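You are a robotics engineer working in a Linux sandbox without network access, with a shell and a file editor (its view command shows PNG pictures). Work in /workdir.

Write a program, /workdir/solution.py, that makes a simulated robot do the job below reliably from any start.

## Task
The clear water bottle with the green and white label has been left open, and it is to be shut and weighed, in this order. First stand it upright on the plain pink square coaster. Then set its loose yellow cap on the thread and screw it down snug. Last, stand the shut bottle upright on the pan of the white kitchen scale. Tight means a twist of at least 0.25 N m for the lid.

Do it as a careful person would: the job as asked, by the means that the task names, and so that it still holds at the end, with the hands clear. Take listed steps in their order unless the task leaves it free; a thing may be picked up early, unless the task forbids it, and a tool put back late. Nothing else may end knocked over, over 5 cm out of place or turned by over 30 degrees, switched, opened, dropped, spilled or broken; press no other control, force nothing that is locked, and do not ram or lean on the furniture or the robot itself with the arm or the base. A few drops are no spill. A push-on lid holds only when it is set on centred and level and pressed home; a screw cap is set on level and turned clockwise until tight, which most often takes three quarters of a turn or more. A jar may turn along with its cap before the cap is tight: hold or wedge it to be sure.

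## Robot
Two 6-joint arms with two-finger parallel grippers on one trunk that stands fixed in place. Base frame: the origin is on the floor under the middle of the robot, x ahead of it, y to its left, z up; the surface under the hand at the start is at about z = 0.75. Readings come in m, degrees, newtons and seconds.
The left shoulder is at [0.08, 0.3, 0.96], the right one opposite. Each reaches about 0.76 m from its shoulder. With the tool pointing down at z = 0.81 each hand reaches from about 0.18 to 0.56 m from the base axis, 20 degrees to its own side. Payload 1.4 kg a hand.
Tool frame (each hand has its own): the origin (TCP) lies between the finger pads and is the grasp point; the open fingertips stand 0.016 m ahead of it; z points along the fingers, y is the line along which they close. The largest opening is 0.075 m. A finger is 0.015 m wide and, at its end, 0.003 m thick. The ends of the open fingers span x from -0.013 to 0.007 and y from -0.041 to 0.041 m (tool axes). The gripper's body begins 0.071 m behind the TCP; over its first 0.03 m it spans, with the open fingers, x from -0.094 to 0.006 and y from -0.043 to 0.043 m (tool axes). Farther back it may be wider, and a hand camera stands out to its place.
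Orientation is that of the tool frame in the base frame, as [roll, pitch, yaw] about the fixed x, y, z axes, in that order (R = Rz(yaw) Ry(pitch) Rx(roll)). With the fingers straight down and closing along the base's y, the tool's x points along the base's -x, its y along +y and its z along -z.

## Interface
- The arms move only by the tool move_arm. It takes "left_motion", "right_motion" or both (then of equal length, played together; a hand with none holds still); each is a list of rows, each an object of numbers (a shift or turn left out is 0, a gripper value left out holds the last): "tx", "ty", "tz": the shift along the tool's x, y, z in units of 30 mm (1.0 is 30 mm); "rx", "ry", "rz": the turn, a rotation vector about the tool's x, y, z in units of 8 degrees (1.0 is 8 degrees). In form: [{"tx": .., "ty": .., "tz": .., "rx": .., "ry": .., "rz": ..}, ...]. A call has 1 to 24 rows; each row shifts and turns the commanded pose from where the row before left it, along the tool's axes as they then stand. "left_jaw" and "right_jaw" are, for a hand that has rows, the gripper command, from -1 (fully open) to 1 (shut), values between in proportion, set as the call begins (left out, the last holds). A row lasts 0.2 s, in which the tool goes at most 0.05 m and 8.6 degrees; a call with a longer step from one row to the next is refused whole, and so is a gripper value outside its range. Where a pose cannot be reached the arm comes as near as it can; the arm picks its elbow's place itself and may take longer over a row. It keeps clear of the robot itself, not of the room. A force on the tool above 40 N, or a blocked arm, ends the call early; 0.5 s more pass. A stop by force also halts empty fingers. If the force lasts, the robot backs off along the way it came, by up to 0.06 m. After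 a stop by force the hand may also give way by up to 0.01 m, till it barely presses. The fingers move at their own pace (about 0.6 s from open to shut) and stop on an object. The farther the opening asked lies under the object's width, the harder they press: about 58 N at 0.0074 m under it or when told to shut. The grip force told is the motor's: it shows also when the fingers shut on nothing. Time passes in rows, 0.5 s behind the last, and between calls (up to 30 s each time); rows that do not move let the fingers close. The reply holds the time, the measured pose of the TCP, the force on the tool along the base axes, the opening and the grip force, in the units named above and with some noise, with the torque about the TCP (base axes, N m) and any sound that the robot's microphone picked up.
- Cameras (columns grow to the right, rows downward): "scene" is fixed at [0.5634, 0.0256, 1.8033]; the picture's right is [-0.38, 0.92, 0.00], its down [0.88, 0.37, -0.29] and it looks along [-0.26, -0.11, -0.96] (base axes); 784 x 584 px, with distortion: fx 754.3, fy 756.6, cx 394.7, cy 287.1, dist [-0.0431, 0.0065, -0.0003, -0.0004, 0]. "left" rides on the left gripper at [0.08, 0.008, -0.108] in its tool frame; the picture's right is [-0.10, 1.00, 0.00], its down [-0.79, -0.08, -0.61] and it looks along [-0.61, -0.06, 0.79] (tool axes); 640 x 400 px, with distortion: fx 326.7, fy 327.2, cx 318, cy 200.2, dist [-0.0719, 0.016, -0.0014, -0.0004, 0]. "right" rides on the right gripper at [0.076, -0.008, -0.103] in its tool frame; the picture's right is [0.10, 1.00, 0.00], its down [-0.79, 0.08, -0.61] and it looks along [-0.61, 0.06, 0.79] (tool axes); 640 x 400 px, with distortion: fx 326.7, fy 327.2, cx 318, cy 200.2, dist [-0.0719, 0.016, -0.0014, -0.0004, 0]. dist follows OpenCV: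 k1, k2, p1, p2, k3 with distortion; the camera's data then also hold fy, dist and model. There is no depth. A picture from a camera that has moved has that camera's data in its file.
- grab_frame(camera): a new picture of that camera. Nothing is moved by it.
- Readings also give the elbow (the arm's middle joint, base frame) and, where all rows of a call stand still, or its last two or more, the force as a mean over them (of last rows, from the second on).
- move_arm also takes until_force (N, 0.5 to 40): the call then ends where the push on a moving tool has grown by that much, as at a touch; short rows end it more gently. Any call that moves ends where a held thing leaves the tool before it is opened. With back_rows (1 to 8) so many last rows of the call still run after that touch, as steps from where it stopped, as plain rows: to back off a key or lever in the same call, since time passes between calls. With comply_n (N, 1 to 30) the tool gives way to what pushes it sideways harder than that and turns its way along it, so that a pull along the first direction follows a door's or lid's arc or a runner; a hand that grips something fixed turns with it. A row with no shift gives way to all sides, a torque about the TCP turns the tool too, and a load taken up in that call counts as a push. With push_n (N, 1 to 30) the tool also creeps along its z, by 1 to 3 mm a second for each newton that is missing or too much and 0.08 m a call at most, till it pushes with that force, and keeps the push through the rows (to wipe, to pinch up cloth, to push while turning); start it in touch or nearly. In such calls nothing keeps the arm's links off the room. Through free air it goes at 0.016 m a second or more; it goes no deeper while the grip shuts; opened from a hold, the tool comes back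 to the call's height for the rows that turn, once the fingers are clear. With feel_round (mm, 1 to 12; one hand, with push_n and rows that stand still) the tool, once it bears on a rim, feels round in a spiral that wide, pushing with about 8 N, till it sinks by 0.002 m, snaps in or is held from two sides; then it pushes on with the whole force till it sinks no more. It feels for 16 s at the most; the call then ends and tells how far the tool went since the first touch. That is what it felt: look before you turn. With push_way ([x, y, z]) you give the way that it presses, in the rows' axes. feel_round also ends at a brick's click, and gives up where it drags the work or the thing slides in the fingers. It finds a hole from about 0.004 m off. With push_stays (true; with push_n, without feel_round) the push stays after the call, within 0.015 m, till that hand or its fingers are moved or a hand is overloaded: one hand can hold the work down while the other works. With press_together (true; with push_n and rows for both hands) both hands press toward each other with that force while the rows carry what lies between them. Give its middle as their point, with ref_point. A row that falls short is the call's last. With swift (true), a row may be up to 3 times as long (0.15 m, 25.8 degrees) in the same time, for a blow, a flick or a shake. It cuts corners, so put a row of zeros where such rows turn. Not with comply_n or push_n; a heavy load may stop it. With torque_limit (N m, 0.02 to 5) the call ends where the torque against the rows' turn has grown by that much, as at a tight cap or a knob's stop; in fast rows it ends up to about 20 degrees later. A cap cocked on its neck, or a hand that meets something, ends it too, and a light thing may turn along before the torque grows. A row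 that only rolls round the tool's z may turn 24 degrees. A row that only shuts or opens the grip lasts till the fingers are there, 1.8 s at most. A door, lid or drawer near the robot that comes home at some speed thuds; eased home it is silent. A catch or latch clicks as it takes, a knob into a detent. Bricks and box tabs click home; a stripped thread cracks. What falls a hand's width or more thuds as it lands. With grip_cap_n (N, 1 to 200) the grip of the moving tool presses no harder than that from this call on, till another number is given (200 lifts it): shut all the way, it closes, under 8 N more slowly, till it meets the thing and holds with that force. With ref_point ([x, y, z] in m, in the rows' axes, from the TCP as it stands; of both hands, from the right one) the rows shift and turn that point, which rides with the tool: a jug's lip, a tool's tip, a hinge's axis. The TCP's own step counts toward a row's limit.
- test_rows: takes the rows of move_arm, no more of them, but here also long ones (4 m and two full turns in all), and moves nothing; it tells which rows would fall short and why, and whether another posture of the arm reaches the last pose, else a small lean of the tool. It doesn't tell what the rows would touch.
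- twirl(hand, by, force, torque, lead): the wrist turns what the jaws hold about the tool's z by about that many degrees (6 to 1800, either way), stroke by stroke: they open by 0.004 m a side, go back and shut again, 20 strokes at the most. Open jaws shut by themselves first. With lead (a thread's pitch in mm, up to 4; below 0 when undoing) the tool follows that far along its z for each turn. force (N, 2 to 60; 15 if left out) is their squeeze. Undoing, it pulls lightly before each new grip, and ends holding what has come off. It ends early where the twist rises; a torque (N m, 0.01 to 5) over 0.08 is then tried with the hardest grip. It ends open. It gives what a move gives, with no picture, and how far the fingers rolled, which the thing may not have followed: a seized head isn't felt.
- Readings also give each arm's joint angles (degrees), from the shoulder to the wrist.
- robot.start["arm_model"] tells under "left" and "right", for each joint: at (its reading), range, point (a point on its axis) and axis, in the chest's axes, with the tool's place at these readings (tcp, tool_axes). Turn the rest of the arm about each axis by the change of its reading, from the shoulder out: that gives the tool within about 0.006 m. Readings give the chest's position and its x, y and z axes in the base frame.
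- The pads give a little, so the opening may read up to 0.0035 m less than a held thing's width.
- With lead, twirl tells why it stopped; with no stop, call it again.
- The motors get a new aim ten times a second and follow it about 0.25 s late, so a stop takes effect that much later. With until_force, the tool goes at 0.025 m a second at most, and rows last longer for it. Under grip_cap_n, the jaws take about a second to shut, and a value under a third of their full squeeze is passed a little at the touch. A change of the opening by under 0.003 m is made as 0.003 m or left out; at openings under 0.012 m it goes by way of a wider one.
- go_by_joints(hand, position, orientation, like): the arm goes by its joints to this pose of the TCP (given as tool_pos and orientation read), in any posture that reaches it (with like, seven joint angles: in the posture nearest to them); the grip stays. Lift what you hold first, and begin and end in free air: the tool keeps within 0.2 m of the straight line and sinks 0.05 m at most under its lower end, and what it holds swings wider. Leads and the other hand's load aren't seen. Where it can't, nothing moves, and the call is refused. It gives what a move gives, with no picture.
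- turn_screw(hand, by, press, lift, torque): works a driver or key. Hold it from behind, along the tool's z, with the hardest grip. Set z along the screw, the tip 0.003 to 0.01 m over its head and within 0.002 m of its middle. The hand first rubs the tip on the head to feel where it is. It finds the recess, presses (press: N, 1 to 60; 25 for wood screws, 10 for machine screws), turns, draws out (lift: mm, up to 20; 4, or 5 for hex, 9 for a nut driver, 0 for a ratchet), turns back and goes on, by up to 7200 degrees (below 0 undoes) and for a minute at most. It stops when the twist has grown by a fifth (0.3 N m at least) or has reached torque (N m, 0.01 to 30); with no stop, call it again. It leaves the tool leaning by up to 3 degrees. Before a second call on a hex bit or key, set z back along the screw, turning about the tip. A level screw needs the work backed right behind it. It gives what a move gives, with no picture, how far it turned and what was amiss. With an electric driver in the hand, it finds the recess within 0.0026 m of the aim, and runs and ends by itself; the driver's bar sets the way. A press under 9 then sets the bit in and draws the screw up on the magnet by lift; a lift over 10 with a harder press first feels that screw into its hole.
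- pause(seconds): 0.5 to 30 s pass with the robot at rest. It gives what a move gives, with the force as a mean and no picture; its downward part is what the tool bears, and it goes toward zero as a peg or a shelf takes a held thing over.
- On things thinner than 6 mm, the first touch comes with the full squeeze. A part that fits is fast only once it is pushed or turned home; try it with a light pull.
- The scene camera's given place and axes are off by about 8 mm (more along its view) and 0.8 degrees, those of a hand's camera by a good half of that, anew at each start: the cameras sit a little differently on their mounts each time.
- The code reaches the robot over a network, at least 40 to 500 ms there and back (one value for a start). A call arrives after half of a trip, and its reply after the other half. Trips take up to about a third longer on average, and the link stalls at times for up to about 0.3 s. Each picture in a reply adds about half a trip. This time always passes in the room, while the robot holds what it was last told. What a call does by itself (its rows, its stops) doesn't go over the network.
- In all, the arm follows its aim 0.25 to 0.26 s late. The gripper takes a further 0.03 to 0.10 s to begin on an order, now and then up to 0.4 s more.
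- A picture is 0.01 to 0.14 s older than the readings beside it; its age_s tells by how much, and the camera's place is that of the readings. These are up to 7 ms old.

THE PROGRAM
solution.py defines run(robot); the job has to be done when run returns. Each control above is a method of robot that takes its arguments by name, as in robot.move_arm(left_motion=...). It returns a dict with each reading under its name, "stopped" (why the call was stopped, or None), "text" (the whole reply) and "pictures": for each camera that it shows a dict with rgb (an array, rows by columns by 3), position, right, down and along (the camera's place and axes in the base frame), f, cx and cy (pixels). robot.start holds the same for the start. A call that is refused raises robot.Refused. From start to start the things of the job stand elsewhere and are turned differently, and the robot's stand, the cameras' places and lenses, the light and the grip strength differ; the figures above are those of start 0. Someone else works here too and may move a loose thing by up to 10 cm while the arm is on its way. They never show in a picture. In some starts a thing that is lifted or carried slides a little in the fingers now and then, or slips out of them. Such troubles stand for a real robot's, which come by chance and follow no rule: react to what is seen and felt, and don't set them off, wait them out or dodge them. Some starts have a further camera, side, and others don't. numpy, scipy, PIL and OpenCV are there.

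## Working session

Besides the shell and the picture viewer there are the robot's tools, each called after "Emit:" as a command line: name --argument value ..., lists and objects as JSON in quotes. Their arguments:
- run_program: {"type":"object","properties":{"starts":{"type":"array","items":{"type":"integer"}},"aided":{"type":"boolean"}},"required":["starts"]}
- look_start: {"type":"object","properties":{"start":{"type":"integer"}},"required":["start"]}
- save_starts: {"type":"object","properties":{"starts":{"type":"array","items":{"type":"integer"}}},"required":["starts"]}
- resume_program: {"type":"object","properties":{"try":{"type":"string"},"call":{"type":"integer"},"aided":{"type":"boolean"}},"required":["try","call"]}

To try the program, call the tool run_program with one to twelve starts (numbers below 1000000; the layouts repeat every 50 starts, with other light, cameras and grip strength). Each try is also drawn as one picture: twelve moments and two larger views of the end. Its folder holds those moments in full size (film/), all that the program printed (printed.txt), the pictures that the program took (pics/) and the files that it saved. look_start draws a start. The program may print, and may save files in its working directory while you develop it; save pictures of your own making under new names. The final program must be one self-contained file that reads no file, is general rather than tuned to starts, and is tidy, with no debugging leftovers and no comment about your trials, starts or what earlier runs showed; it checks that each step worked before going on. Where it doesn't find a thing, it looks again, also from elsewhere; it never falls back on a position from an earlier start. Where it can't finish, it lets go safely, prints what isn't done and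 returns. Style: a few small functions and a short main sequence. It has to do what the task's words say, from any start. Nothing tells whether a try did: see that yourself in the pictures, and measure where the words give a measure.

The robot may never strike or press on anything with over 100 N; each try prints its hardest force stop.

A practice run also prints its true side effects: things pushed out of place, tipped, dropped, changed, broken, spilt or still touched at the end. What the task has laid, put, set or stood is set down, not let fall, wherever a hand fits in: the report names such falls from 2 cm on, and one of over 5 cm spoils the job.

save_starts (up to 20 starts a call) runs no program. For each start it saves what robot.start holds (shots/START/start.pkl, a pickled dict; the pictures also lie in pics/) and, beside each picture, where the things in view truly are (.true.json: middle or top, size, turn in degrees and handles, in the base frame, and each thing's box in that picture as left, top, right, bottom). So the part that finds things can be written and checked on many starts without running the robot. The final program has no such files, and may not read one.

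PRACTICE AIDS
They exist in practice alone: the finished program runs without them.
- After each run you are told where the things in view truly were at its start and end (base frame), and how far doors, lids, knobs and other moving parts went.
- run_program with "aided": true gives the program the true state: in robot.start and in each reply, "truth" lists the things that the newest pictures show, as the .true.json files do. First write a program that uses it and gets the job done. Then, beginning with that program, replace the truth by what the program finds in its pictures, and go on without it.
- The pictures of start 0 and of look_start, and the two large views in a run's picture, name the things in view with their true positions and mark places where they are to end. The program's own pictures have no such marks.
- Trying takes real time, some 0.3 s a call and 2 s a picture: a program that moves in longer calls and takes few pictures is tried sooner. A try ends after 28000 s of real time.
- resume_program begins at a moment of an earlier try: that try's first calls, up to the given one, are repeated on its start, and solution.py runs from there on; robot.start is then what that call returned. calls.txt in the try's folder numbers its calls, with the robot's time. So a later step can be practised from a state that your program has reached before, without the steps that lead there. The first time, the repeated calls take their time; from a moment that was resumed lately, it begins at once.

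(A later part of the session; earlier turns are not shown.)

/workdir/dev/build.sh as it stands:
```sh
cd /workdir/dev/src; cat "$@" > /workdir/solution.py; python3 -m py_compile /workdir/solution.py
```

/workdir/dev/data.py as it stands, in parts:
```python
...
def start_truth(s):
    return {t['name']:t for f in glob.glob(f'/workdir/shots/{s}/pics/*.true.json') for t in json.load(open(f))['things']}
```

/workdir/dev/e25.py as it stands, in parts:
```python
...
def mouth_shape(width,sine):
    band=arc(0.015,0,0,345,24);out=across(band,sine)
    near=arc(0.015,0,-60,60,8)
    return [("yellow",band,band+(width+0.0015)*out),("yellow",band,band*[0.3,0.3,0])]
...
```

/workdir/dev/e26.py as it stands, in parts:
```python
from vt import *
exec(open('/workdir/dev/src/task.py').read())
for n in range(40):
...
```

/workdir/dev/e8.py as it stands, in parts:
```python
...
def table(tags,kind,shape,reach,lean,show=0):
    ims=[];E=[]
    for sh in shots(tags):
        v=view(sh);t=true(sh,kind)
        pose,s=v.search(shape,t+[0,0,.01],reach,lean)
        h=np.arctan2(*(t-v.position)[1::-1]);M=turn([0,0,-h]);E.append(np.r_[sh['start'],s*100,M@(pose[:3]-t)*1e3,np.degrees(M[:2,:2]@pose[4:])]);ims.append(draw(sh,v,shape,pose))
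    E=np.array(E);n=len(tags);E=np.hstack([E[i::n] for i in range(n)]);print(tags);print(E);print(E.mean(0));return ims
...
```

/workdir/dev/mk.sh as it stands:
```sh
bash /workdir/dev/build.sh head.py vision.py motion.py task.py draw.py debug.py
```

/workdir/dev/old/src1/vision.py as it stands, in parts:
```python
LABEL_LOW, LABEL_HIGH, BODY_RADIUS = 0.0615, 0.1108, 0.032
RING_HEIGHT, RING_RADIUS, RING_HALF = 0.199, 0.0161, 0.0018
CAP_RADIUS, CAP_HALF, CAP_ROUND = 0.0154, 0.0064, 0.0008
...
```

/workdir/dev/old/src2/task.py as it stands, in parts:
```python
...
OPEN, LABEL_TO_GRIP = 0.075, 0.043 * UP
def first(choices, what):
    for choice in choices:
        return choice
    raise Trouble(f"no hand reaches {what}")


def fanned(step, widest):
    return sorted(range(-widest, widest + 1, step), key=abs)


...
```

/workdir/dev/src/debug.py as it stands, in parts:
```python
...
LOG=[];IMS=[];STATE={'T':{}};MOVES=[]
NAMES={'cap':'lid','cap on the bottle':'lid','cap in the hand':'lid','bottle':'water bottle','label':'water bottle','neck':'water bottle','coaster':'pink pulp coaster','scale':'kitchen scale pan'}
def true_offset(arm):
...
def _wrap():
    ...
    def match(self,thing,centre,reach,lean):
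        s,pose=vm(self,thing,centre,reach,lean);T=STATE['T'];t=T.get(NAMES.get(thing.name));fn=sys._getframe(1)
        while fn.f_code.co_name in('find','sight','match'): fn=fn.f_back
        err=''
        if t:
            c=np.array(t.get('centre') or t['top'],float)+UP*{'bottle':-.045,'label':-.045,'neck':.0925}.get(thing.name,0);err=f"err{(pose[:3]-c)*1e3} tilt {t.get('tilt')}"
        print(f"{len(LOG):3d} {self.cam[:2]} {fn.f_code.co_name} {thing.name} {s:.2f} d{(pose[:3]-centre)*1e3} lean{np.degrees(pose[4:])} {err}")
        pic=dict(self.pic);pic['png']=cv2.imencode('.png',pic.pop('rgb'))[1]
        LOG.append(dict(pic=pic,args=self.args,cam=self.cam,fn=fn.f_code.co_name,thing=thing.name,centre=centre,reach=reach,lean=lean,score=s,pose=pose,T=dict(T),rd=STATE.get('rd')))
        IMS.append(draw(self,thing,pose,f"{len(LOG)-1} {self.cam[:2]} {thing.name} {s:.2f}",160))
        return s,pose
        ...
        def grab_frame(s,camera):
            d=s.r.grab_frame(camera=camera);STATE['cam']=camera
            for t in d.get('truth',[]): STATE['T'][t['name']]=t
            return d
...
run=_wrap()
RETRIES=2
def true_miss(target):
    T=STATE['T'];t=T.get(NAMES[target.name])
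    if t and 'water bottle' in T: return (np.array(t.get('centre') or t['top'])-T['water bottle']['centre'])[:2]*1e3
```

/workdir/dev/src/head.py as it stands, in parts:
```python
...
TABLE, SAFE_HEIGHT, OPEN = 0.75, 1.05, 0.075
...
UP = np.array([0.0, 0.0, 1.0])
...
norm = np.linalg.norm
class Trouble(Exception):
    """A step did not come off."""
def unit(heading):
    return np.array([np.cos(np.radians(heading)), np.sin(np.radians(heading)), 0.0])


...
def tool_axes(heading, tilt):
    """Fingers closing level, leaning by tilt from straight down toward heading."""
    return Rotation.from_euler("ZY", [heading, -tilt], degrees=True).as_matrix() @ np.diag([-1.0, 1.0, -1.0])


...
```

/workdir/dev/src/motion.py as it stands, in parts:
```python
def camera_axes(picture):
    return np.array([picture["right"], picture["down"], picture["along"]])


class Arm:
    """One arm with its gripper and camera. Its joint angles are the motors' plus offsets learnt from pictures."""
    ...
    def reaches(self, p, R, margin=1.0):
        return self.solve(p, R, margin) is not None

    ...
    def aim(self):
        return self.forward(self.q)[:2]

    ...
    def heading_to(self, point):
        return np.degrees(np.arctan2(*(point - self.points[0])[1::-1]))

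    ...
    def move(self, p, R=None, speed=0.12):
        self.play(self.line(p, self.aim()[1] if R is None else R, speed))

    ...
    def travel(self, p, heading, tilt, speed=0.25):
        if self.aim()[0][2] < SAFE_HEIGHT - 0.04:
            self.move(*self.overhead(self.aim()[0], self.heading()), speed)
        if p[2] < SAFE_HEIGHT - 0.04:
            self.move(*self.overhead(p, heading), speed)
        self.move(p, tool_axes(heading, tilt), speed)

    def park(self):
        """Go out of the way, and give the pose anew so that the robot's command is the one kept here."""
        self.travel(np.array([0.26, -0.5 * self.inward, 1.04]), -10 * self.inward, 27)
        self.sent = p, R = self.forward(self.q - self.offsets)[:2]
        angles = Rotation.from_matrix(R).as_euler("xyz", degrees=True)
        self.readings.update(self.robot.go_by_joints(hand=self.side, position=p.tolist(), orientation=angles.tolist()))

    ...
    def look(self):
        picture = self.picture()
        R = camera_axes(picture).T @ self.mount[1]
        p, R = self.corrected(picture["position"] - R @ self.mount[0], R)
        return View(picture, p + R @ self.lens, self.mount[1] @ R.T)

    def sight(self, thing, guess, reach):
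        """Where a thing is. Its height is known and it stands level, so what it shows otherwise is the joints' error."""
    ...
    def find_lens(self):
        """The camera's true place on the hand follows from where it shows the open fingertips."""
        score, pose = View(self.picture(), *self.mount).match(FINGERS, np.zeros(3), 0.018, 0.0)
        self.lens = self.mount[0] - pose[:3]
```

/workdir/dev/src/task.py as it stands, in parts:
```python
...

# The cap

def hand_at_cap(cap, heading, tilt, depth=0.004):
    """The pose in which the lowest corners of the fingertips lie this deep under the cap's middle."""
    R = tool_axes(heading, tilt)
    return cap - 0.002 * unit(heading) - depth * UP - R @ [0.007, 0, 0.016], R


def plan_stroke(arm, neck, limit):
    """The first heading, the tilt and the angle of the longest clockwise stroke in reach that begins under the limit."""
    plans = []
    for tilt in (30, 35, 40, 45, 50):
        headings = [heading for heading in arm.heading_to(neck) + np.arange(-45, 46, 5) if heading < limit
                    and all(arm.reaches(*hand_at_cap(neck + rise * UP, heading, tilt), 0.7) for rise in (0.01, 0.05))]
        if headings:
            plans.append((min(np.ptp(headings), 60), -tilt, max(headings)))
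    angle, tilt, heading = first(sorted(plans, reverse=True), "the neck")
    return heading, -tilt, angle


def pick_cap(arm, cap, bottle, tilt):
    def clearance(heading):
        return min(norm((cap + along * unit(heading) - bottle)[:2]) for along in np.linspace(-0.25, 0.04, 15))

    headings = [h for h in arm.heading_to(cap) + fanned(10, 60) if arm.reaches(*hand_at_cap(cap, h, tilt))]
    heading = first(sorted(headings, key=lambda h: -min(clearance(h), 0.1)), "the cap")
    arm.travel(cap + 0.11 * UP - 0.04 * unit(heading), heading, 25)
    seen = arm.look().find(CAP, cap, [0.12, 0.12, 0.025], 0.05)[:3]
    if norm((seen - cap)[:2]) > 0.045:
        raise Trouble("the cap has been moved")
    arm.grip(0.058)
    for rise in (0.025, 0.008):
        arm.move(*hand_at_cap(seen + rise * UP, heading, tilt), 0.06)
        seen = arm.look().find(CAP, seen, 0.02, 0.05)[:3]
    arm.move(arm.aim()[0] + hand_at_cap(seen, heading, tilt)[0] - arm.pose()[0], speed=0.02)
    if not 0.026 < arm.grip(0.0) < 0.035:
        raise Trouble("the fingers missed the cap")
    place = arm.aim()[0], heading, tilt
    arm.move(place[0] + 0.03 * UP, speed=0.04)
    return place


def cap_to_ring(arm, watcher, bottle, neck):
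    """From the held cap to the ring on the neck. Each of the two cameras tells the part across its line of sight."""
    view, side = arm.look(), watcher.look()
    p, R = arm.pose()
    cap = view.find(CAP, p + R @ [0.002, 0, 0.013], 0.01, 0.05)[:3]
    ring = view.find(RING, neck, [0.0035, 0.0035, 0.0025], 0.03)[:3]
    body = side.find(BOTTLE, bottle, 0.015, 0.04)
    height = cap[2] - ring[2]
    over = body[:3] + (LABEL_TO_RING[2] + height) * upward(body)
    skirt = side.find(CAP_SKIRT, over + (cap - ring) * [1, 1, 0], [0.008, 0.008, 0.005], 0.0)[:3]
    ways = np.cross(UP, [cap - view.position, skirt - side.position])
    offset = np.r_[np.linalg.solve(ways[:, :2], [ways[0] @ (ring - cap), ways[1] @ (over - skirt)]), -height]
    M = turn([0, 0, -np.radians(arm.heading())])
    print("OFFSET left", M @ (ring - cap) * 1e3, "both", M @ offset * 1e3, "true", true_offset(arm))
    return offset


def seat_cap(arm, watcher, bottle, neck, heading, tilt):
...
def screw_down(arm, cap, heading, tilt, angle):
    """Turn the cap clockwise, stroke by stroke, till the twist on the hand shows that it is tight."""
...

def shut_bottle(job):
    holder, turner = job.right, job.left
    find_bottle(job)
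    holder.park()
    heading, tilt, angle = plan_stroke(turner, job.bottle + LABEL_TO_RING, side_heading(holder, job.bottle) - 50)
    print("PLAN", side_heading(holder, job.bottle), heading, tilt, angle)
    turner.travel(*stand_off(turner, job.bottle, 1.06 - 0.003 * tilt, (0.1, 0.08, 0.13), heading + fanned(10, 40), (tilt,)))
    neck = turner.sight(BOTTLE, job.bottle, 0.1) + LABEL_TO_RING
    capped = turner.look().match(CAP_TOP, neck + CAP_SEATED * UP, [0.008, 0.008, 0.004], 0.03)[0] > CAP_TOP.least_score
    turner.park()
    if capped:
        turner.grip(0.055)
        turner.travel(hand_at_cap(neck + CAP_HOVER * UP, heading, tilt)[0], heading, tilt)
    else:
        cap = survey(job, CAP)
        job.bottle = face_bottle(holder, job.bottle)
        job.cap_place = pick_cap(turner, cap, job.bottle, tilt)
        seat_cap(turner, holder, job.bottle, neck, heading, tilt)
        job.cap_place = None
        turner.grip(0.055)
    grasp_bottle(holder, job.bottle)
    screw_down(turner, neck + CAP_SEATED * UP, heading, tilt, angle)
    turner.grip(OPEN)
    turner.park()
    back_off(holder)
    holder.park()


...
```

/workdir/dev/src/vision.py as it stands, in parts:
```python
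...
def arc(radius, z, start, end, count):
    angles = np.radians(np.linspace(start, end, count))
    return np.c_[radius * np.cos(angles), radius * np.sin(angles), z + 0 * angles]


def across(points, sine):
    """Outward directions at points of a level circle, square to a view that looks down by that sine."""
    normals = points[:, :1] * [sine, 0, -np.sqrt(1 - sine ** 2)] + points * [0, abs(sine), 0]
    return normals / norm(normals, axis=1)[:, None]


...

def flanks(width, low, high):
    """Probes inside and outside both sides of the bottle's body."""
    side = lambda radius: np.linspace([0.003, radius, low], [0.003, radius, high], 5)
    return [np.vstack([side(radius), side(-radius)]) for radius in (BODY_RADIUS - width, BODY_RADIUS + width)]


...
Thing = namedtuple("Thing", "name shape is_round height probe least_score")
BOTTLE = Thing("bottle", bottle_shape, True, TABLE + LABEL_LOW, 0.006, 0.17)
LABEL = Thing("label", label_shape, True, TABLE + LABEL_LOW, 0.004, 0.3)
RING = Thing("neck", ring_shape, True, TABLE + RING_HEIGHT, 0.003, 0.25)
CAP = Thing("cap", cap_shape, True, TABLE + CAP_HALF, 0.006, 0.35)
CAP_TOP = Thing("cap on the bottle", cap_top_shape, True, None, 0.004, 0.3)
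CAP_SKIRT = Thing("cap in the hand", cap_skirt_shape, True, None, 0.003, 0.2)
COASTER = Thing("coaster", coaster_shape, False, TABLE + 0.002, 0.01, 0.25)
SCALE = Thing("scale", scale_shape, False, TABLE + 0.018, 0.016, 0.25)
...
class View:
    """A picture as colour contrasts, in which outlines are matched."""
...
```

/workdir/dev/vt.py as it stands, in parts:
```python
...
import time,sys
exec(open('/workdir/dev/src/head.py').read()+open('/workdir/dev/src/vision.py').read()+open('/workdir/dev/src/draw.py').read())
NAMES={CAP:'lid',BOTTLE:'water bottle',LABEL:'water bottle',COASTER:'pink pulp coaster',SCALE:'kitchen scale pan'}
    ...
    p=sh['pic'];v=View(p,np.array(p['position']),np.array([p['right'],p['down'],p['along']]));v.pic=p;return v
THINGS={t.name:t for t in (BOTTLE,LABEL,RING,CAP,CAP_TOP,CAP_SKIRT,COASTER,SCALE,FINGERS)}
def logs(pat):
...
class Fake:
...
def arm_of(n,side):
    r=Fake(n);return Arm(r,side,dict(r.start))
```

View /tmp/m.png

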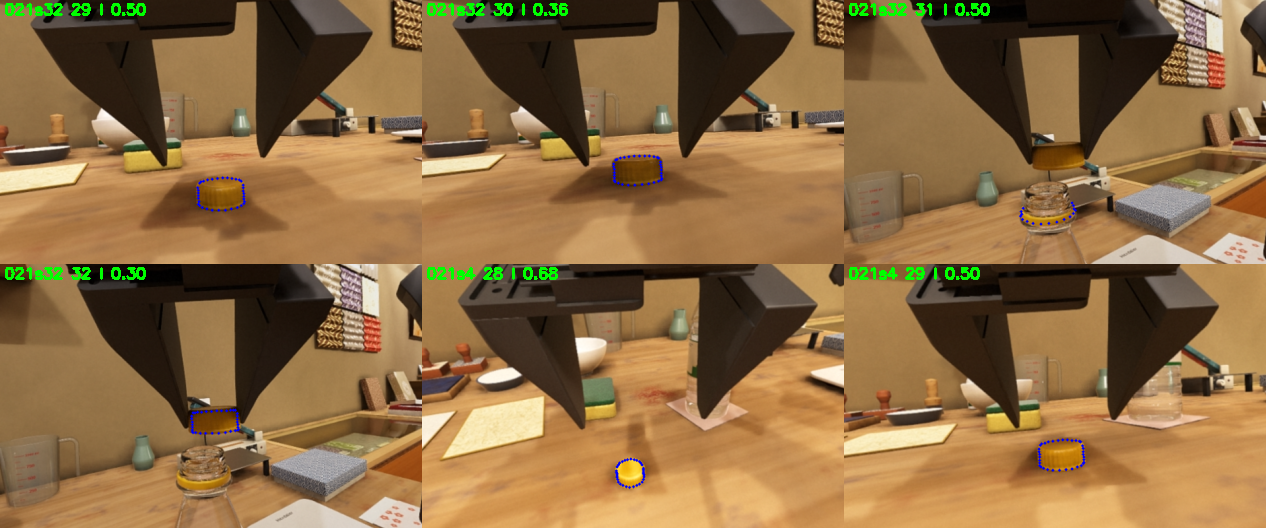

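```bash
cd /workdir; cp -r dev/src dev/old/src3; python3 - <<'E'
p='dev/src/vision.py';s=open(p).read()
s=s.replace('''def flanks(''','''def mouth_shape(width, sine):
    """The ring as it shows from above, around the open neck."""
    band = arc(0.015, 0, 0, 345, 24)
    return [("yellow", band, band + (width + 0.0015) * across(band, sine)), ("yellow", band, 0.3 * band)]


def flanks(''')
s=s.replace('''CAP = Thing("cap", cap_shape, True, TABLE + CAP_HALF, 0.006, 0.35)''','''MOUTH = Thing("mouth", mouth_shape, True, None, 0.003, 0.28)
CAP = Thing("cap", cap_shape, True, TABLE + CAP_HALF, 0.006, 0.35)
CAP_NEAR = Thing("cap at the fingers", cap_shape, True, None, 0.006, 0.15)''')
s=s.replace('cap_top_shape, True, None, 0.004, 0.3)','cap_top_shape, True, None, 0.004, 0.22)')
open(p,'w').write(s)

p='dev/src/task.py';s=open(p).read()
head='''

SIDE_TILT, BOTTLE_WEIGHT, CARRY_HEIGHT, CARRY_SAG = 76, 4.9, 0.022, 0.005
LABEL_TO_GRIP, LABEL_TO_RING = 0.043 * UP, (RING_HEIGHT - LABEL_LOW) * UP
CAP_HOVER, CAP_SEATED, TIGHT = 0.025, 0.014, 0.45
LEVEL, SURE = np.array([1, 1, 0]), 0.5


class Job:
    """The two arms, and what is known so far. The bottle's place is the middle of its label's foot."""

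    def __init__(self, robot):
        readings = dict(robot.start)
        self.robot, self.left, self.right = robot, Arm(robot, "left", readings), Arm(robot, "right", readings)
        self.places, self.cap_grip, self.steps_done = {}, None, 0


# Looking for things

def fixed_view(job, camera="scene"):
    picture = job.robot.grab_frame(camera=camera)["pictures"][camera]
    return View(picture, np.array(picture["position"]), camera_axes(picture))


def views(job, fixed):
    """Views from one place after another, each with the doubt about its height."""
    for camera in sorted(set(job.robot.start["pictures"]) - {"left", "right"}) if fixed else ():
        yield fixed_view(job, camera), 0.0
    for arm in (job.right, job.left):
        for heading in arm.inward * np.array([30, 52, 8]):
            arm.travel(np.r_[arm.points[0][:2], 1.06] + 0.26 * unit(heading), heading, 33)
            view = arm.look()
            arm.park()
            yield view, 0.04


def survey(job, thing, middle=(0.5, 0), reach=(0.3, 0.48)):
    """Roughly where a thing is, looking from elsewhere as long as it is in doubt."""
    best, place = thing.least_score, None
    for view, doubt in views(job, thing is not BOTTLE):
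        score, pose = view.match(thing, np.r_[middle, thing.height], np.r_[reach, doubt], 3 * doubt)
        if score > best:
            best, place = score, np.r_[pose[:2], thing.height]
        if best > (0.3 if thing is BOTTLE else SURE):
            break
    if place is None:
        raise Trouble(f"the {thing.name} is nowhere to be seen")
    return place


def follow(job, view, target):
    """Whether the target shows where it was, or clearly near by, which is then noted as its place."""
    for reach, least in ((0.008, target.least_score), (0.13, SURE)):
        score, pose = view.match(target, job.places[target], reach * LEVEL, 0.0)
        if score > least:
            if reach > 0.1:
                job.places[target] = pose[:3]
            return True
    return False


def find_target(job, target):
    if target not in job.places:
        job.places[target] = survey(job, target)
    elif not follow(job, fixed_view(job), target):
        job.places[target] = survey(job, target, job.places[target][:2], (0.13, 0.13))
    return job.places[target]


def bottle_from_above(view, guess, reach):
    """The bottle's place as its ring shows it or, once it is shut, its cap; None if neither shows."""
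    for thing, rise, least in ((MOUTH, 0.002, MOUTH.least_score), (CAP, 0.009, 0.45)):
        score, pose = view.match(thing, guess + LABEL_TO_RING + rise * UP, reach * LEVEL, 0.0)
        if score > least:
            return np.r_[pose[:2], guess[2]]
    return None


def find_bottle(job, target):
    """Where the bottle stands: on the target, or else on the table."""
    view, on_target = fixed_view(job), job.places[target] + LABEL_LOW * UP
    for guess, reach in ((on_target, 0.06), (np.array([0.52, 0, BOTTLE.height]), np.array([0.32, 0.45, 0]))):
        bottle = bottle_from_above(view, guess, reach)
        if bottle is not None:
            return bottle
    bottle = survey(job, BOTTLE)
    return np.r_[bottle[:2], on_target[2]] if norm(bottle - on_target) < 0.07 else bottle


def stand_off(arm, point, height, backs, headings, tilts):
    """The first posture in reach that faces a point from some way back."""
    spots = ((np.r_[point[:2], height] - back * unit(heading), heading, tilt) for back in backs for heading in headings for tilt in tilts)
    return first((spot for spot in spots if arm.reaches(spot[0], tool_axes(*spot[1:]))), "a place to look from")


# The bottle

def side_headings(arm, point):
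    """Headings from which the hand can come at the bottle, take it and lift it, the best first."""
    point = np.r_[point[:2], BOTTLE.height] + LABEL_TO_GRIP
    for margin in (1.0, 0.3):
        for heading in arm.heading_to(point) + arm.inward * fanned(5, 70):
            if all(arm.reaches(point + shift, tool_axes(heading, SIDE_TILT), margin) for shift in (0.05 * UP, -0.06 * unit(heading))):
                yield heading


def side_heading(arm, point):
    return first(side_headings(arm, point), "the bottle from the side")


def face_bottle(arm, bottle):
    """Look at the bottle from above, then from low down with all of it in view, and tell where it is."""
    headings = side_heading(arm, bottle) + arm.inward * fanned(10, 40)
    for height, nearest, tilts in ((1.04, 0.17, (22, 29, 36)), (bottle[2] + 0.125, 0.12, (50,))):
        arm.travel(*stand_off(arm, bottle, height, nearest + np.arange(0, 0.2, 0.02), headings, tilts))
        guess, bottle = bottle, arm.sight(BOTTLE, bottle, 0.12)
    if norm(bottle - guess) > 0.045:
        raise Trouble("the bottle has been moved")
    return bottle


def grasp_bottle(arm, bottle):
    heading = side_heading(arm, bottle)
    R = tool_axes(heading, SIDE_TILT)
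    arm.move(bottle + LABEL_TO_GRIP - 0.06 * unit(heading), R)
    bottle = arm.sight(BOTTLE, bottle, 0.03)
    for back in (0.03, 0.0):
        arm.move(bottle + LABEL_TO_GRIP - back * unit(heading), R, 0.06)
        bottle = arm.look().find(LABEL, bottle, [0.012, 0.012, 0.005], 0.02)[:3]
    if not 0.055 < arm.grip(0.0) < 0.068:
        raise Trouble("the fingers missed the bottle")


def label_in_hand(arm):
    return arm.look().find(LABEL, arm.pose()[0] - LABEL_TO_GRIP - 0.01 * UP, [0.015, 0.015, 0.025], 0.1)[:3]


def carry(job, arm, target, bottle):
    """Take the held bottle to just over the target, in stages that make up for slides in the fingers and for a moved target."""
    height, shift = target.height + CARRY_HEIGHT + LABEL_LOW, np.zeros(3)
    label = label_in_hand(arm)
    arm.load = BOTTLE_WEIGHT
    arm.move(arm.aim()[0] + (height + CARRY_SAG - label[2]) * UP, speed=0.04)
    for _ in range(10):
        label, view = label_in_hand(arm) - CARRY_SAG * UP, fixed_view(job)
        seen = bottle_from_above(view, label + shift, 0.05)
        shift = shift if seen is None else seen - label
        follow(job, view, target)
        way = (job.places[target] - label - shift) * LEVEL
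        print("NOTE way", way * 1e3, "shift", shift * 1e3, "true", true_miss(target))
        if norm(way) < 0.005:
            break
        p = arm.pose()[0] + way * min(1, 0.11 / norm(way)) + (height - label[2]) * UP
        arm.move(p, tool_axes(side_heading(arm, p) if norm(way) > 0.02 else arm.heading(), SIDE_TILT), 0.06)
    return label_in_hand(arm)[2] - LABEL_LOW - target.height


def set_down(arm, drop):
    """Lower the bottle, then stop bearing its weight till the hand sinks no more."""
    arm.move(arm.aim()[0] - drop * UP, speed=0.025)
    arm.load = 0.0
    for _ in range(5):
        p = arm.pose()[0]
        arm.move(p)
        if p[2] - arm.pose()[0][2] < 0.004:
            return


def back_off(arm):
    away = -unit(arm.heading())
    arm.grip(OPEN)
    arm.move(arm.pose()[0] + 0.06 * away, speed=0.05)
    arm.move(arm.aim()[0] + 0.06 * UP + 0.04 * away, tool_axes(arm.heading(), 55))


def stand_on(job, target, tolerance):
    """Move the bottle till it is seen standing in the middle of the target, and tell where it stands."""
    for attempt in range(4):
        place, bottle = find_target(job, target), find_bottle(job, target)
        print("MISS", (place - bottle) * 1e3, true_miss(target))
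        if norm((place - bottle) * LEVEL) < tolerance * (1 + attempt / 4):
            return bottle
        arm = first((arm for arm in (job.right, job.left) if all(any(side_headings(arm, point)) for point in (bottle, place))), "the bottle")
        grasp_bottle(arm, face_bottle(arm, bottle))
        set_down(arm, carry(job, arm, target, bottle))
        back_off(arm)
        arm.park()
    raise Trouble(f"the bottle is not in the middle of the {target.name}")


'''
s=head+s[s.index("# The cap"):]
s=s.replace("plans.append((min(np.ptp(headings), 60), -tilt, max(headings)))","plans.append((min(round(np.ptp(headings)), 40), -tilt, max(headings), min(np.ptp(headings), 60)))")
s=s.replace("    angle, tilt, heading = first(sorted(plans","    _, tilt, heading, angle = first(sorted(plans")
s=s.replace("seen = arm.look().find(CAP, seen, 0.02, 0.05)","seen = arm.look().find(CAP_NEAR, seen, 0.02, 0.05)").replace("cap = view.find(CAP, p + R","cap = view.find(CAP_NEAR, p + R")
s=s[:s.index("def shut_bottle")]+'''def shut_bottle(job, bottle):
    holder, turner = job.right, job.left
    heading, tilt, angle = plan_stroke(turner, bottle + LABEL_TO_RING, side_heading(holder, bottle) - 50)
    print("PLAN", side_heading(holder, bottle), heading, tilt, angle)
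    turner.travel(*stand_off(turner, bottle, 1.06 - 0.003 * tilt, (0.1, 0.08, 0.13), heading + fanned(10, 40), (tilt,)))
    neck = turner.sight(BOTTLE, bottle, 0.05) + LABEL_TO_RING
    capped = turner.look().match(CAP_TOP, neck + CAP_SEATED * UP, [0.008, 0.008, 0.004], 0.03)[0] > CAP_TOP.least_score
    turner.park()
    cap = None if capped else survey(job, CAP)
    bottle = face_bottle(holder, bottle)
    if capped:
        turner.grip(0.055)
        turner.travel(hand_at_cap(neck + CAP_HOVER * UP, heading, tilt)[0], heading, tilt)
    else:
        job.cap_grip = pick_cap(turner, cap, bottle, tilt)
        seat_cap(turner, holder, bottle, neck, heading, tilt)
        job.cap_grip = None
        turner.grip(0.055)
    grasp_bottle(holder, bottle)
    screw_down(turner, neck + CAP_SEATED * UP, heading, tilt, angle)
    turner.grip(OPEN)
    turner.park()
    back_off(holder)
    holder.park()


def let_go(job):
    """Put down what the hands still hold, and draw them back."""
    for arm in (job.left, job.right):
        gap = arm.read("finger_gap")
        if job.cap_grip and arm is job.left and gap > 0.026:
            arm.travel(job.cap_grip[0] + 0.02 * UP, *job.cap_grip[1:], 0.12)
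            arm.move(job.cap_grip[0], speed=0.02)
        if arm.load and gap > 0.055:
            set_down(arm, 0.02)
        job.cap_grip, arm.load = None, 0.0
        if arm.aim()[1][2, 2] > -0.45:
            back_off(arm)
        arm.grip(OPEN)
        arm.park()


def work(job):
    if job.steps_done < 2:
        job.steps_done = 0
        bottle = stand_on(job, COASTER, 0.012)
        job.steps_done = 1
        shut_bottle(job, bottle)
        job.steps_done = 2
    stand_on(job, SCALE, 0.025)


def run(robot):
    job = Job(robot)
    for arm in (job.left, job.right):
        arm.find_lens()
        arm.park()
    for _ in range(RETRIES):
        try:
            return work(job)
        except Trouble as trouble:
            print(f"Trouble: {trouble}")
            let_go(job)
    steps = "stand the bottle on the coaster", "screw the cap on", "stand the bottle on the scale"
    print("Not done:", ", ".join(steps[job.steps_done:]))
'''
open(p,'w').write(s)
p='dev/src/debug.py';s=open(p).read()
s=s.replace("NAMES={'cap':'lid',","NAMES={'mouth':'water bottle','cap at the fingers':'lid','cap':'lid',").replace("'neck':.0925}","'neck':.0925,'mouth':.0945}").replace("RETRIES=2","RETRIES=3")
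open(p,'w').write(s)
p='dev/vt.py';s=open(p).read()
s=s.replace("(BOTTLE,LABEL,RING,CAP,","(MOUTH,CAP_NEAR,BOTTLE,LABEL,RING,CAP,")
open(p,'w').write(s)
E
bash dev/mk.sh
cat > dev/fake.py <<'E'
"""Kinematic dry run over the layouts: vision returns the truth, the arms follow exactly."""
import sys;sys.path.insert(0,'/workdir/dev')
from vt import *
import io,contextlib,traceback
src=open('/workdir/dev/src/task.py').read();exec(src)
RETRIES=1;true_miss=true_offset=lambda *a:0
def dry(n,jit):
    T=start_truth(n);rb=Fake(n);job=Job(rb);rng=np.random.default_rng(n+int(jit*1e4))
    J=lambda:np.r_[rng.uniform(-1,1,2)*jit,0]
    W=dict(b=np.r_[T['water bottle']['centre'][:2],BOTTLE.height]+J(),cap=np.array(T['lid']['centre'])+J(),held=None,n=0)
    P={COASTER:np.r_[T['pink pulp coaster']['centre'][:2],COASTER.height]+J(),SCALE:np.r_[T['kitchen scale pan']['top'][:2],SCALE.height]+J()}
    def send(s,rows,**o):
        if W['held']: W['b']=W['held'].aim()[0]-LABEL_TO_GRIP
    Arm.send=send;Arm.pose=lambda s:s.aim()
    Arm.park=lambda s:s.travel(np.array([0.26,-0.5*s.inward,1.04]),-10*s.inward,27)
    def grip(s,gap,force=25):
        side=s.aim()[1][2,2]>-.45
        if side: W['held']=None if gap else s
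        return gap or (.061 if side else .031)
    Arm.grip=grip;Arm.sight=lambda s,t,g,r:g
    def read(s,n): W['n']+=1;return np.array([0,0,(W['n']>12)*1.])
    Arm.read=read
    class V:
        def find(s,t,c,r,l=0): return np.r_[c,0,0,0]
        def match(s,t,c,r,l=0): return 0,0
    Arm.look=lambda s:V()
    G=globals();G['fixed_view']=lambda *a:V();G['follow']=lambda *a:True
    G['survey']=lambda job,t,*a:W['cap'] if t is CAP else P[t]
    G['bottle_from_above']=lambda v,g,r:W['b'];G['label_in_hand']=lambda a:W['b']
    def c2r(arm,w,b,neck):
        p,R=arm.aim();return neck-(p+R@[.007,0,.016]+.002*unit(arm.heading())+.004*UP)
    G['cap_to_ring']=c2r
    try:
        with contextlib.redirect_stdout(io.StringIO()):
            job.left.park();job.right.park();work(job)
    except Exception as e: return f"{n} {e} "+'>'.join(f.name for f in traceback.extract_tb(e.__traceback__)[1:])+f" b{W['b'][:2]*100} cap{W['cap'][:2]*100}"
if __name__=='__main__':
    from multiprocessing import Pool
    with Pool(2) as Q:
        for jit in map(float,sys.argv[1:]): print('jitter',jit);print('\n'.join(r for r in Q.starmap(dry,[(n,jit) for n in range(40)]) if r))
E
cd dev; time OMP_NUM_THREADS=1 python3 fake.py 0 0.02 0.07
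```

```text
jitter 0.0
6 no posture reaches the bottle work>stand_on>first b[76.9 -3.2] cap[53.6 22. ]
jitter 0.02
6 no posture reaches the bottle work>stand_on>first b[78.3 -3.6] cap[55.6 21.3]
jitter 0.07

real	0m50.943s
user	1m39.207s
sys	0m0.224s
```

```bash
cd /workdir/dev; cat > e27.py <<'E'
from vt import *
exec(open('/workdir/dev/src/task.py').read())
for n in (0,6,27):
  R=arm_of(n,'right');print(R.points[0],np.degrees(R.limits))
  for tilt in (70,76,82,88):
    o=[]
    for z in (.8545,.88,.9045):
      for m in (0,.3,1):
        o.append(max(r for r in np.arange(.6,.85,.005) if R.reaches(np.r_[R.points[0][:2],z]+r*unit(20),tool_axes(20,tilt),m)))
    print(n,tilt,np.array(o)*100)
rs=[]
for n in range(40):
    T=start_truth(n);b=np.array(T['water bottle']['centre']);R=arm_of(n,'right');L=arm_of(n,'left');rs.append((round(norm((b-R.points[0])[:2]),3),round(norm((b-L.points[0])[:2]),3),n))
print(np.array(sorted(rs)[-10:])*100)
E
python3 e27.py
```

```text
[ 0.1 -0.3  0.9] [[-148.  -88.    2.  -88.    2. -118.]
 [ 173.  118.  175.   88.  178.  118.]]
0 70 [74.5 74.5 74.5 74.5 74.5 74.5 74.  74.  74. ]
0 76 [75.5 75.5 75.5 75.5 75.5 75.5 75.5 75.5 75.5]
0 82 [76.5 76.5 76.5 76.5 76.5 76.5 76.5 76.5 76.5]
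0 88 [77. 77. 77. 77. 77. 77. 77. 77. 77.]
[ 0.1 -0.3  0.9] [[-148.  -88.    2.  -88.    2. -118.]
 [ 173.  118.  175.   88.  178.  118.]]
6 70 [74.5 74.5 74.5 74.5 74.5 74.  74.  74.  74. ]
6 76 [75.5 75.5 75.5 75.5 75.5 75.5 75.5 75.5 75.5]
6 82 [76.5 76.5 76.5 76.5 76.5 76.5 76.5 76.5 76.5]
6 88 [77. 77. 77. 77. 77. 77. 77. 77. 77.]
[ 0.1 -0.3  0.9] [[-148.  -88.    2.  -88.    2. -118.]
 [ 173.  118.  175.   88.  178.  118.]]
27 70 [74.5 74.5 74.5 74.5 74.5 74.5 74.  74.  74. ]
27 76 [75.5 75.5 75.5 75.5 75.5 75.5 75.5 75.5 75.5]
27 82 [76.5 76.5 76.5 76.5 76.5 76.5 76.5 76.5 76.5]
27 88 [77. 77. 77. 77. 77. 77. 77. 77. 77.]
[[  65.    55.9 2200. ]
 [  65.6   68.3 2300. ]
 [  66.6   68.4 3600. ]
 [  67.1   78.1  700. ]
 [  68.5   69.4  900. ]
 [  70.1   65.2 1700. ]
 [  70.4   70.1 2700. ]
 [  71.2   66.5 1500. ]
 [  71.8   66.6  100. ]
 [  75.8   78.3  600. ]]
```

```bash
cd /workdir; grep -h -o ".\{100\}short by.\{100\}" -r runs/*/calls.txt runs/*/printed.txt | head -3; python3 - <<'E'
p='dev/src/task.py';s=open(p).read()
a=s.index("def side_headings");b=s.index("def face_bottle")
s=s[:a]+'''def side_poses(arm, point, tilts=(76, 82, 87)):
    """Headings and tilts with which the hand can come at the bottle, take it and lift it, the best first."""
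    point = np.r_[point[:2], BOTTLE.height] + LABEL_TO_GRIP
    for margin, beyond in ((1.0, 0.01), (0.3, -0.008)):
        for tilt in tilts if beyond > 0 else tilts[::-1]:
            for heading in arm.heading_to(point) + arm.inward * fanned(5, 70):
                shifts = 0.05 * UP + beyond * unit(heading), -0.06 * unit(heading)
                if all(arm.reaches(point + shift, tool_axes(heading, tilt), margin) for shift in shifts):
                    yield heading, tilt


def side_pose(*where):
    return first(side_poses(*where), "the bottle from the side")


'''+s[b:]
s=s.replace("headings = side_heading(arm, bottle) +","headings = side_pose(arm, bottle)[0] +")
a=s.index("def grasp_bottle");b=s.index("def label_in_hand")
s=s[:a]+'''def grasp_bottle(arm, bottle):
    heading, tilt = side_pose(arm, bottle)
    R = tool_axes(heading, tilt)
    arm.move(bottle + LABEL_TO_GRIP - 0.06 * unit(heading), R)
    bottle = arm.sight(BOTTLE, bottle, 0.03)
    for back in (0.03, 0.0):
        spots = (bottle + LABEL_TO_GRIP - (back + short) * unit(heading) for short in np.arange(0, 0.011, 0.002))
        arm.move(first((p for p in spots if arm.reaches(p + 0.04 * UP + 0.002 * unit(heading), R, 0)), "the bottle"), R, 0.06)
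        bottle = arm.look().find(LABEL, bottle, [0.012, 0.012, 0.005], 0.02)[:3]
    if not 0.055 < arm.grip(0.0) < 0.068:
        raise Trouble("the fingers missed the bottle")
    return tilt


'''+s[b:]
s=s.replace("def carry(job, arm, target, bottle):","def carry(job, arm, target, tilt):")
s=s.replace("tool_axes(side_heading(arm, p) if norm(way) > 0.02 else arm.heading(), SIDE_TILT)","tool_axes(side_pose(arm, p, (tilt,))[0] if norm(way) > 0.02 else arm.heading(), tilt)")
s=s.replace("any(side_headings(arm, point))","any(side_poses(arm, point))")
s=s.replace("""        grasp_bottle(arm, face_bottle(arm, bottle))
        set_down(arm, carry(job, arm, target, bottle))""","""        tilt = grasp_bottle(arm, face_bottle(arm, bottle))
        set_down(arm, carry(job, arm, target, tilt))""")
s=s.replace("side_heading(holder, bottle)","side_pose(holder, bottle)[0]")
s=s.replace("SIDE_TILT, BOTTLE_WEIGHT, CARRY_HEIGHT, CARRY_SAG = 76, 4.9,","BOTTLE_WEIGHT, CARRY_HEIGHT, CARRY_SAG = 4.9,")
open(p,'w').write(s)
E
grep -n "side_heading\|SIDE_TILT" dev/src/task.py; bash dev/mk.sh; cd dev;  OMP_NUM_THREADS=1 python3 fake.py 0 0.015 0.06
```

```text
jitter 0.0

jitter 0.015

jitter 0.06
6 no posture reaches the bottle work>stand_on>first b[80.2 -0.4] cap[47.9 21.2]
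```

Emit:
run_program --starts '[13,22,6,32]' --aided true

```text
start 13: the program ran to its end; ended at 423 s after 303 calls; force stops 0; side effects: none; picture: runs/022_start13/film.png
truly, at the start (base frame, m): water bottle middle [0.464, -0.01, 0.856], turned -56.0 degrees; pink pulp coaster middle [0.342, -0.055, 0.751], turned 149.0 degrees; kitchen scale pan top [0.4, -0.3, 0.768], turned -90.0 degrees; kitchen scale middle [0.382, -0.3, 0.759], turned -90.0 degrees; kitchen scale tare button middle [0.296, -0.355, 0.769], slid to -0.0 (shut 0.0, open 0.002); lid middle [0.382, 0.17, 0.756], turned -90.0 degrees; rough cream art board middle [0.605, 0.26, 0.751], turned -88.0 degrees; middle bench drawer middle [0.478, 0.251, 0.63], slid to 0.0 (shut 0.0, open 0.36); blank art board middle [0.61, 0.41, 0.751], turned -92.0 degrees; right bench drawer middle [0.478, -0.364, 0.63], slid to 0.0 (shut 0.0, open 0.36); pink cards in an open sleeve middle [0.37, -0.55, 0.751], turned -90.0 degrees; sponge middle [0.6, 0.115, 0.766]; blue wave gift box lid middle [0.59, -0.59, 0.779], turned -88.0 degrees; blank art board middle [0.61, 0.56, 0.751], turned -87.0 degrees; blue wave gift box middle [0.59, -0.59, 0.77], turned -88.0 degrees; dish of rice paste middle [0.78, 0.29, 0.761], turned -90.0 degrees
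truly, at the end (base frame, m): water bottle middle [0.335, -0.057, 0.858], turned -27.0 degrees; pink pulp coaster middle [0.342, -0.055, 0.751], turned 148.0 degrees; kitchen scale pan top [0.4, -0.3, 0.768], turned -90.0 degrees; pink cards in an open sleeve middle [0.37, -0.55, 0.751], turned -90.0 degrees; kitchen scale tare button middle [0.296, -0.355, 0.769], slid to -0.0 (shut 0.0, open 0.002); kitchen scale middle [0.382, -0.3, 0.759], turned -90.0 degrees; blue wave gift box lid middle [0.59, -0.59, 0.779], turned -88.0 degrees; blue wave gift box middle [0.59, -0.59, 0.77], turned -88.0 degrees
truly, parts that move: kitchen scale tare button slides from 0 (shut) to 2 (open) mm: -0 at the start, -0 to -0 on the way, -0 at the end; middle bench drawer slides from 0 (shut) to 360 (open) mm: 0 at the start, 0 to 0 on the way, 0 at the end; right bench drawer slides from 0 (shut) to 360 (open) mm: 0 at the start, 0 to 0 on the way, 0 at the end
17 d[  -4.3 -100.4   13.6] lean[-6.4 -1. ] err[344.2 365.8  12.1] tilt 0
Trouble: the bottle is not where it was expected
     l t416 lag [0.1 0.  1.6] [ 0.2 -0.1  0.2] gap 74.5 tz -0.07 [('wat', 0.858, 0, -27.0), ('lid', 0.962, 0, 12.0)]
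     r t421 lag [ 0.8 -1.   0.2] [-0.1 -0.1 -0.1] gap 74.9 tz 0.01 [('wat', 0.858, 0, -27.0), ('lid', 0.962, 0, 12.0)]
Not done: stand the bottle on the scale
                                                                                                                                                                                                                                                                                                                                                                                                                                                                                                                                                                                                                                                                                                                                                                                                                                                                                                                                                                                                                                                                                                                                                                                                                                                                                                                                                                                                                                                                                                                                                                                                                                                                                                                                                                                                                                                                                                                                                                                                                                                                                                                                                                                    .

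start 22: the program ran to its end; ended at 264 s after 181 calls; force stops 0; side effects: none; picture: runs/022_start22/film.png
truly, at the start (base frame, m): water bottle middle [0.579, 0.092, 0.856], turned -179.0 degrees; pink pulp coaster middle [0.41, 0.302, 0.751], turned 74.0 degrees; kitchen scale pan top [0.548, -0.132, 0.768], turned -90.0 degrees; kitchen scale tare button middle [0.444, -0.187, 0.769], slid to -0.0 (shut 0.0, open 0.002); lid middle [0.53, 0.338, 0.756], turned -90.0 degrees; pink cards in an open sleeve middle [0.47, -0.5, 0.751], turned -90.0 degrees; kitchen scale middle [0.53, -0.132, 0.759], turned -90.0 degrees; right bench drawer middle [0.578, -0.314, 0.63], slid to 0.0 (shut 0.0, open 0.36); middle bench drawer middle [0.578, 0.301, 0.63], slid to 0.0 (shut 0.0, open 0.36); rough cream art board middle [0.705, 0.31, 0.751], turned -88.0 degrees; sponge middle [0.7, 0.165, 0.766]; blank art board middle [0.71, 0.46, 0.751], turned -92.0 degrees; blue wave gift box lid middle [0.69, -0.54, 0.779], turned -88.0 degrees; blue wave gift box middle [0.69, -0.54, 0.77], turned -88.0 degrees
truly, at the end (base frame, m): water bottle middle [0.41, 0.304, 0.858], turned -155.0 degrees; pink pulp coaster middle [0.41, 0.302, 0.751], turned 74.0 degrees; kitchen scale pan top [0.548, -0.132, 0.768], turned -90.0 degrees; pink cards in an open sleeve middle [0.47, -0.5, 0.751], turned -90.0 degrees; kitchen scale tare button middle [0.444, -0.187, 0.769], slid to -0.0 (shut 0.0, open 0.002)
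truly, parts that move: kitchen scale tare button slides from 0 (shut) to 2 (open) mm: -0 at the start, -0 to -0 on the way, -0 at the end; right bench drawer slides from 0 (shut) to 360 (open) mm: 0 at the start, 0 to 0 on the way, 0 at the end; middle bench drawer slides from 0 (shut) to 360 (open) mm: 0 at the start, 0 to 0 on the way, 0 at the end
.1 -8.  13.2] lean[-1.  -1.4] err[-5.2  5.3 13.7] tilt 0
Trouble: no posture reaches the cap
     l t253 lag [-0.5 -0.5 -1. ] [-0.2  0.2 -0. ] gap 74.5 tz 0.02 [('wat', 0.858, 0, -155.0), ('lid', 0.766, 90, -139.0)]
     r t256 lag [-1.   0.9 -4. ] [-0.3 -0.  -0.2] gap 75.0 tz -0.03 [('wat', 0.858, 0, -155.0), ('lid', 0.766, 90, -139.0)]
Not done: screw the cap on, stand the bottle on the scale
                                                                                                                                                                                                                                                                                                                                                                                                                                                                                                                                                                                                                                                                                                                                                                                                                                                                                                                                                                                                                                                                                                                                                                                                                                                                                                                                                                                                                                                                                                                                                                                                                                                                                                                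                                                                                                                                                                                                                                                                                                                                                                                                                                                                    .

start 6: the program ran to its end; ended at 49 s after 38 calls; force stops 0; side effects: none; picture: runs/022_start6/film.png
truly, at the start (base frame, m): water bottle middle [0.769, -0.032, 0.856], turned -60.0 degrees; pink pulp coaster middle [0.468, 0.124, 0.751], turned -138.0 degrees; kitchen scale pan top [0.554, -0.25, 0.768], turned -90.0 degrees; kitchen scale tare button middle [0.45, -0.305, 0.769], slid to -0.0 (shut 0.0, open 0.002); kitchen scale middle [0.536, -0.25, 0.759], turned -90.0 degrees; lid middle [0.536, 0.22, 0.756], turned -90.0 degrees; pink cards in an open sleeve middle [0.42, -0.5, 0.751], turned -90.0 degrees; right bench drawer middle [0.528, -0.314, 0.63], slid to 0.0 (shut 0.0, open 0.36); middle bench drawer middle [0.528, 0.301, 0.63], slid to 0.0 (shut 0.0, open 0.36); rough cream art board middle [0.655, 0.31, 0.751], turned -88.0 degrees; sponge middle [0.65, 0.165, 0.766]; blank art board middle [0.66, 0.46, 0.751], turned -92.0 degrees; blue wave gift box lid middle [0.64, -0.54, 0.779], turned -88.0 degrees; blue wave gift box middle [0.64, -0.54, 0.77], turned -88.0 degrees; blank art board middle [0.66, 0.61, 0.751], turned -87.0 degrees
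truly, at the end (base frame, m): water bottle middle [0.769, -0.032, 0.856], turned -60.0 degrees; pink pulp coaster middle [0.468, 0.124, 0.751], turned -138.0 degrees; kitchen scale pan top [0.554, -0.25, 0.768], turned -90.0 degrees; pink cards in an open sleeve middle [0.42, -0.5, 0.751], turned -90.0 degrees; kitchen scale tare button middle [0.45, -0.305, 0.769], slid to -0.0 (shut 0.0, open 0.002)
truly, parts that move: kitchen scale tare button slides from 0 (shut) to 2 (open) mm: -0 at the start, -0 to -0 on the way, -0 at the end; right bench drawer slides from 0 (shut) to 360 (open) mm: 0 at the start, 0 to 0 on the way, 0 at the end; middle bench drawer slides from 0 (shut) to 360 (open) mm: 0 at the start, 0 to 0 on the way, 0 at the end
6 386.6   2.6] tilt 0
Trouble: the bottle is not where it was expected
     l t42 lag [-0.6  1.7  1.3] [ 0.1 -0.1 -0. ] gap 75.1 tz -0.03 [('wat', 0.856, 0, -60.0), ('lid', 0.756, 0, -90.0)]
     r t47 lag [ 0.1  0.2 -0.5] [0.3 0.1 0.2] gap 75.1 tz 0.01 [('wat', 0.856, 0, -60.0), ('lid', 0.756, 0, -90.0)]
Not done: stand the bottle on the coaster, screw the cap on, stand the bottle on the scale
                                                                                                                                                                                                                                                                                                                                                                                                                                                                                                                                                                                                                                                                                                                                                                                                                                                                                                                                                                                                                                                                                                                                                                                                                                                                                      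                                                                                                                                                                                                                                                                                                                                                                                                                                                                                                                                                                                                                                                                                                                                                                                                                                                                                              .

start 32: the program ran to its end; ended at 257 s after 145 calls; force stops 0; side effects: none; picture: runs/022_start32/film.png
truly, at the start (base frame, m): water bottle middle [0.607, -0.215, 0.856], turned 168.0 degrees; pink pulp coaster middle [0.471, -0.142, 0.751], turned -130.0 degrees; kitchen scale pan top [0.548, -0.371, 0.768], turned -90.0 degrees; kitchen scale tare button middle [0.444, -0.426, 0.769], slid to -0.0 (shut 0.0, open 0.002); kitchen scale middle [0.53, -0.371, 0.759], turned -90.0 degrees; lid middle [0.53, 0.099, 0.756], turned -90.0 degrees; pink cards in an open sleeve middle [0.47, -0.55, 0.751], turned -90.0 degrees; middle bench drawer middle [0.578, 0.251, 0.63], slid to 0.0 (shut 0.0, open 0.36); right bench drawer middle [0.578, -0.364, 0.63], slid to 0.0 (shut 0.0, open 0.36); rough cream art board middle [0.705, 0.26, 0.751], turned -88.0 degrees; blank art board middle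 [0.71, 0.41, 0.751], turned -92.0 degrees; sponge middle [0.7, 0.115, 0.766]; blue wave gift box lid middle [0.69, -0.59, 0.779], turned -88.0 degrees; blue wave gift box middle [0.69, -0.59, 0.77], turned -88.0 degrees; blank art board middle [0.71, 0.56, 0.751], turned -87.0 degrees
truly, at the end (base frame, m): water bottle middle [0.472, -0.141, 0.858], turned -139.0 degrees; pink pulp coaster middle [0.471, -0.142, 0.751], turned -130.0 degrees; kitchen scale pan top [0.548, -0.371, 0.768], turned -90.0 degrees; kitchen scale tare button middle [0.444, -0.426, 0.769], slid to -0.0 (shut 0.0, open 0.002); pink cards in an open sleeve middle [0.47, -0.55, 0.751], turned -90.0 degrees; kitchen scale middle [0.53, -0.371, 0.759], turned -90.0 degrees
truly, parts that move: kitchen scale tare button slides from 0 (shut) to 2 (open) mm: -0 at the start, -0 to -0 on the way, -0 at the end; middle bench drawer slides from 0 (shut) to 360 (open) mm: 0 at the start, 0 to 0 on the way, 0 at the end; right bench drawer slides from 0 (shut) to 360 (open) mm: 0 at the start, 0 to 0 on the way, 0 at the end; sealer arm turns from -28 (shut) to 0 (open) degrees: -28 at the start, -28 to -28 on the way, -28 at the end
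58, 0, -139.0), ('lid', 0.757, 0, -93.0)]
Trouble: the left hand does not reach [ 0.5 -0.1  1. ]
     l t242 lag [-1.4 -2.4  0.6] [-0.1 -0.2 -0. ] gap 75.0 tz 0.07 [('wat', 0.858, 0, -139.0), ('lid', 0.756, 0, -95.0)]
     r t251 lag [-1.1 -0.6  0.9] [-0.2  0.  -0.1] gap 75.0 tz -0.04 [('wat', 0.858, 0, -139.0), ('lid', 0.756, 0, -95.0)]
Not done: screw the cap on, stand the bottle on the scale
                                                                                                                                                                                                                                                                                                                                                                                                                                                                                                                                                                                                                                                                                                                                                                                                                                                                                                                                                                                                                                                                                                                                                                                                                                                                                                                                                                                                                                                                                                                                                                                                                                                                                                                                                                                                                                                                                                                                                                                                                                                                                  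                                                                                                  .
```

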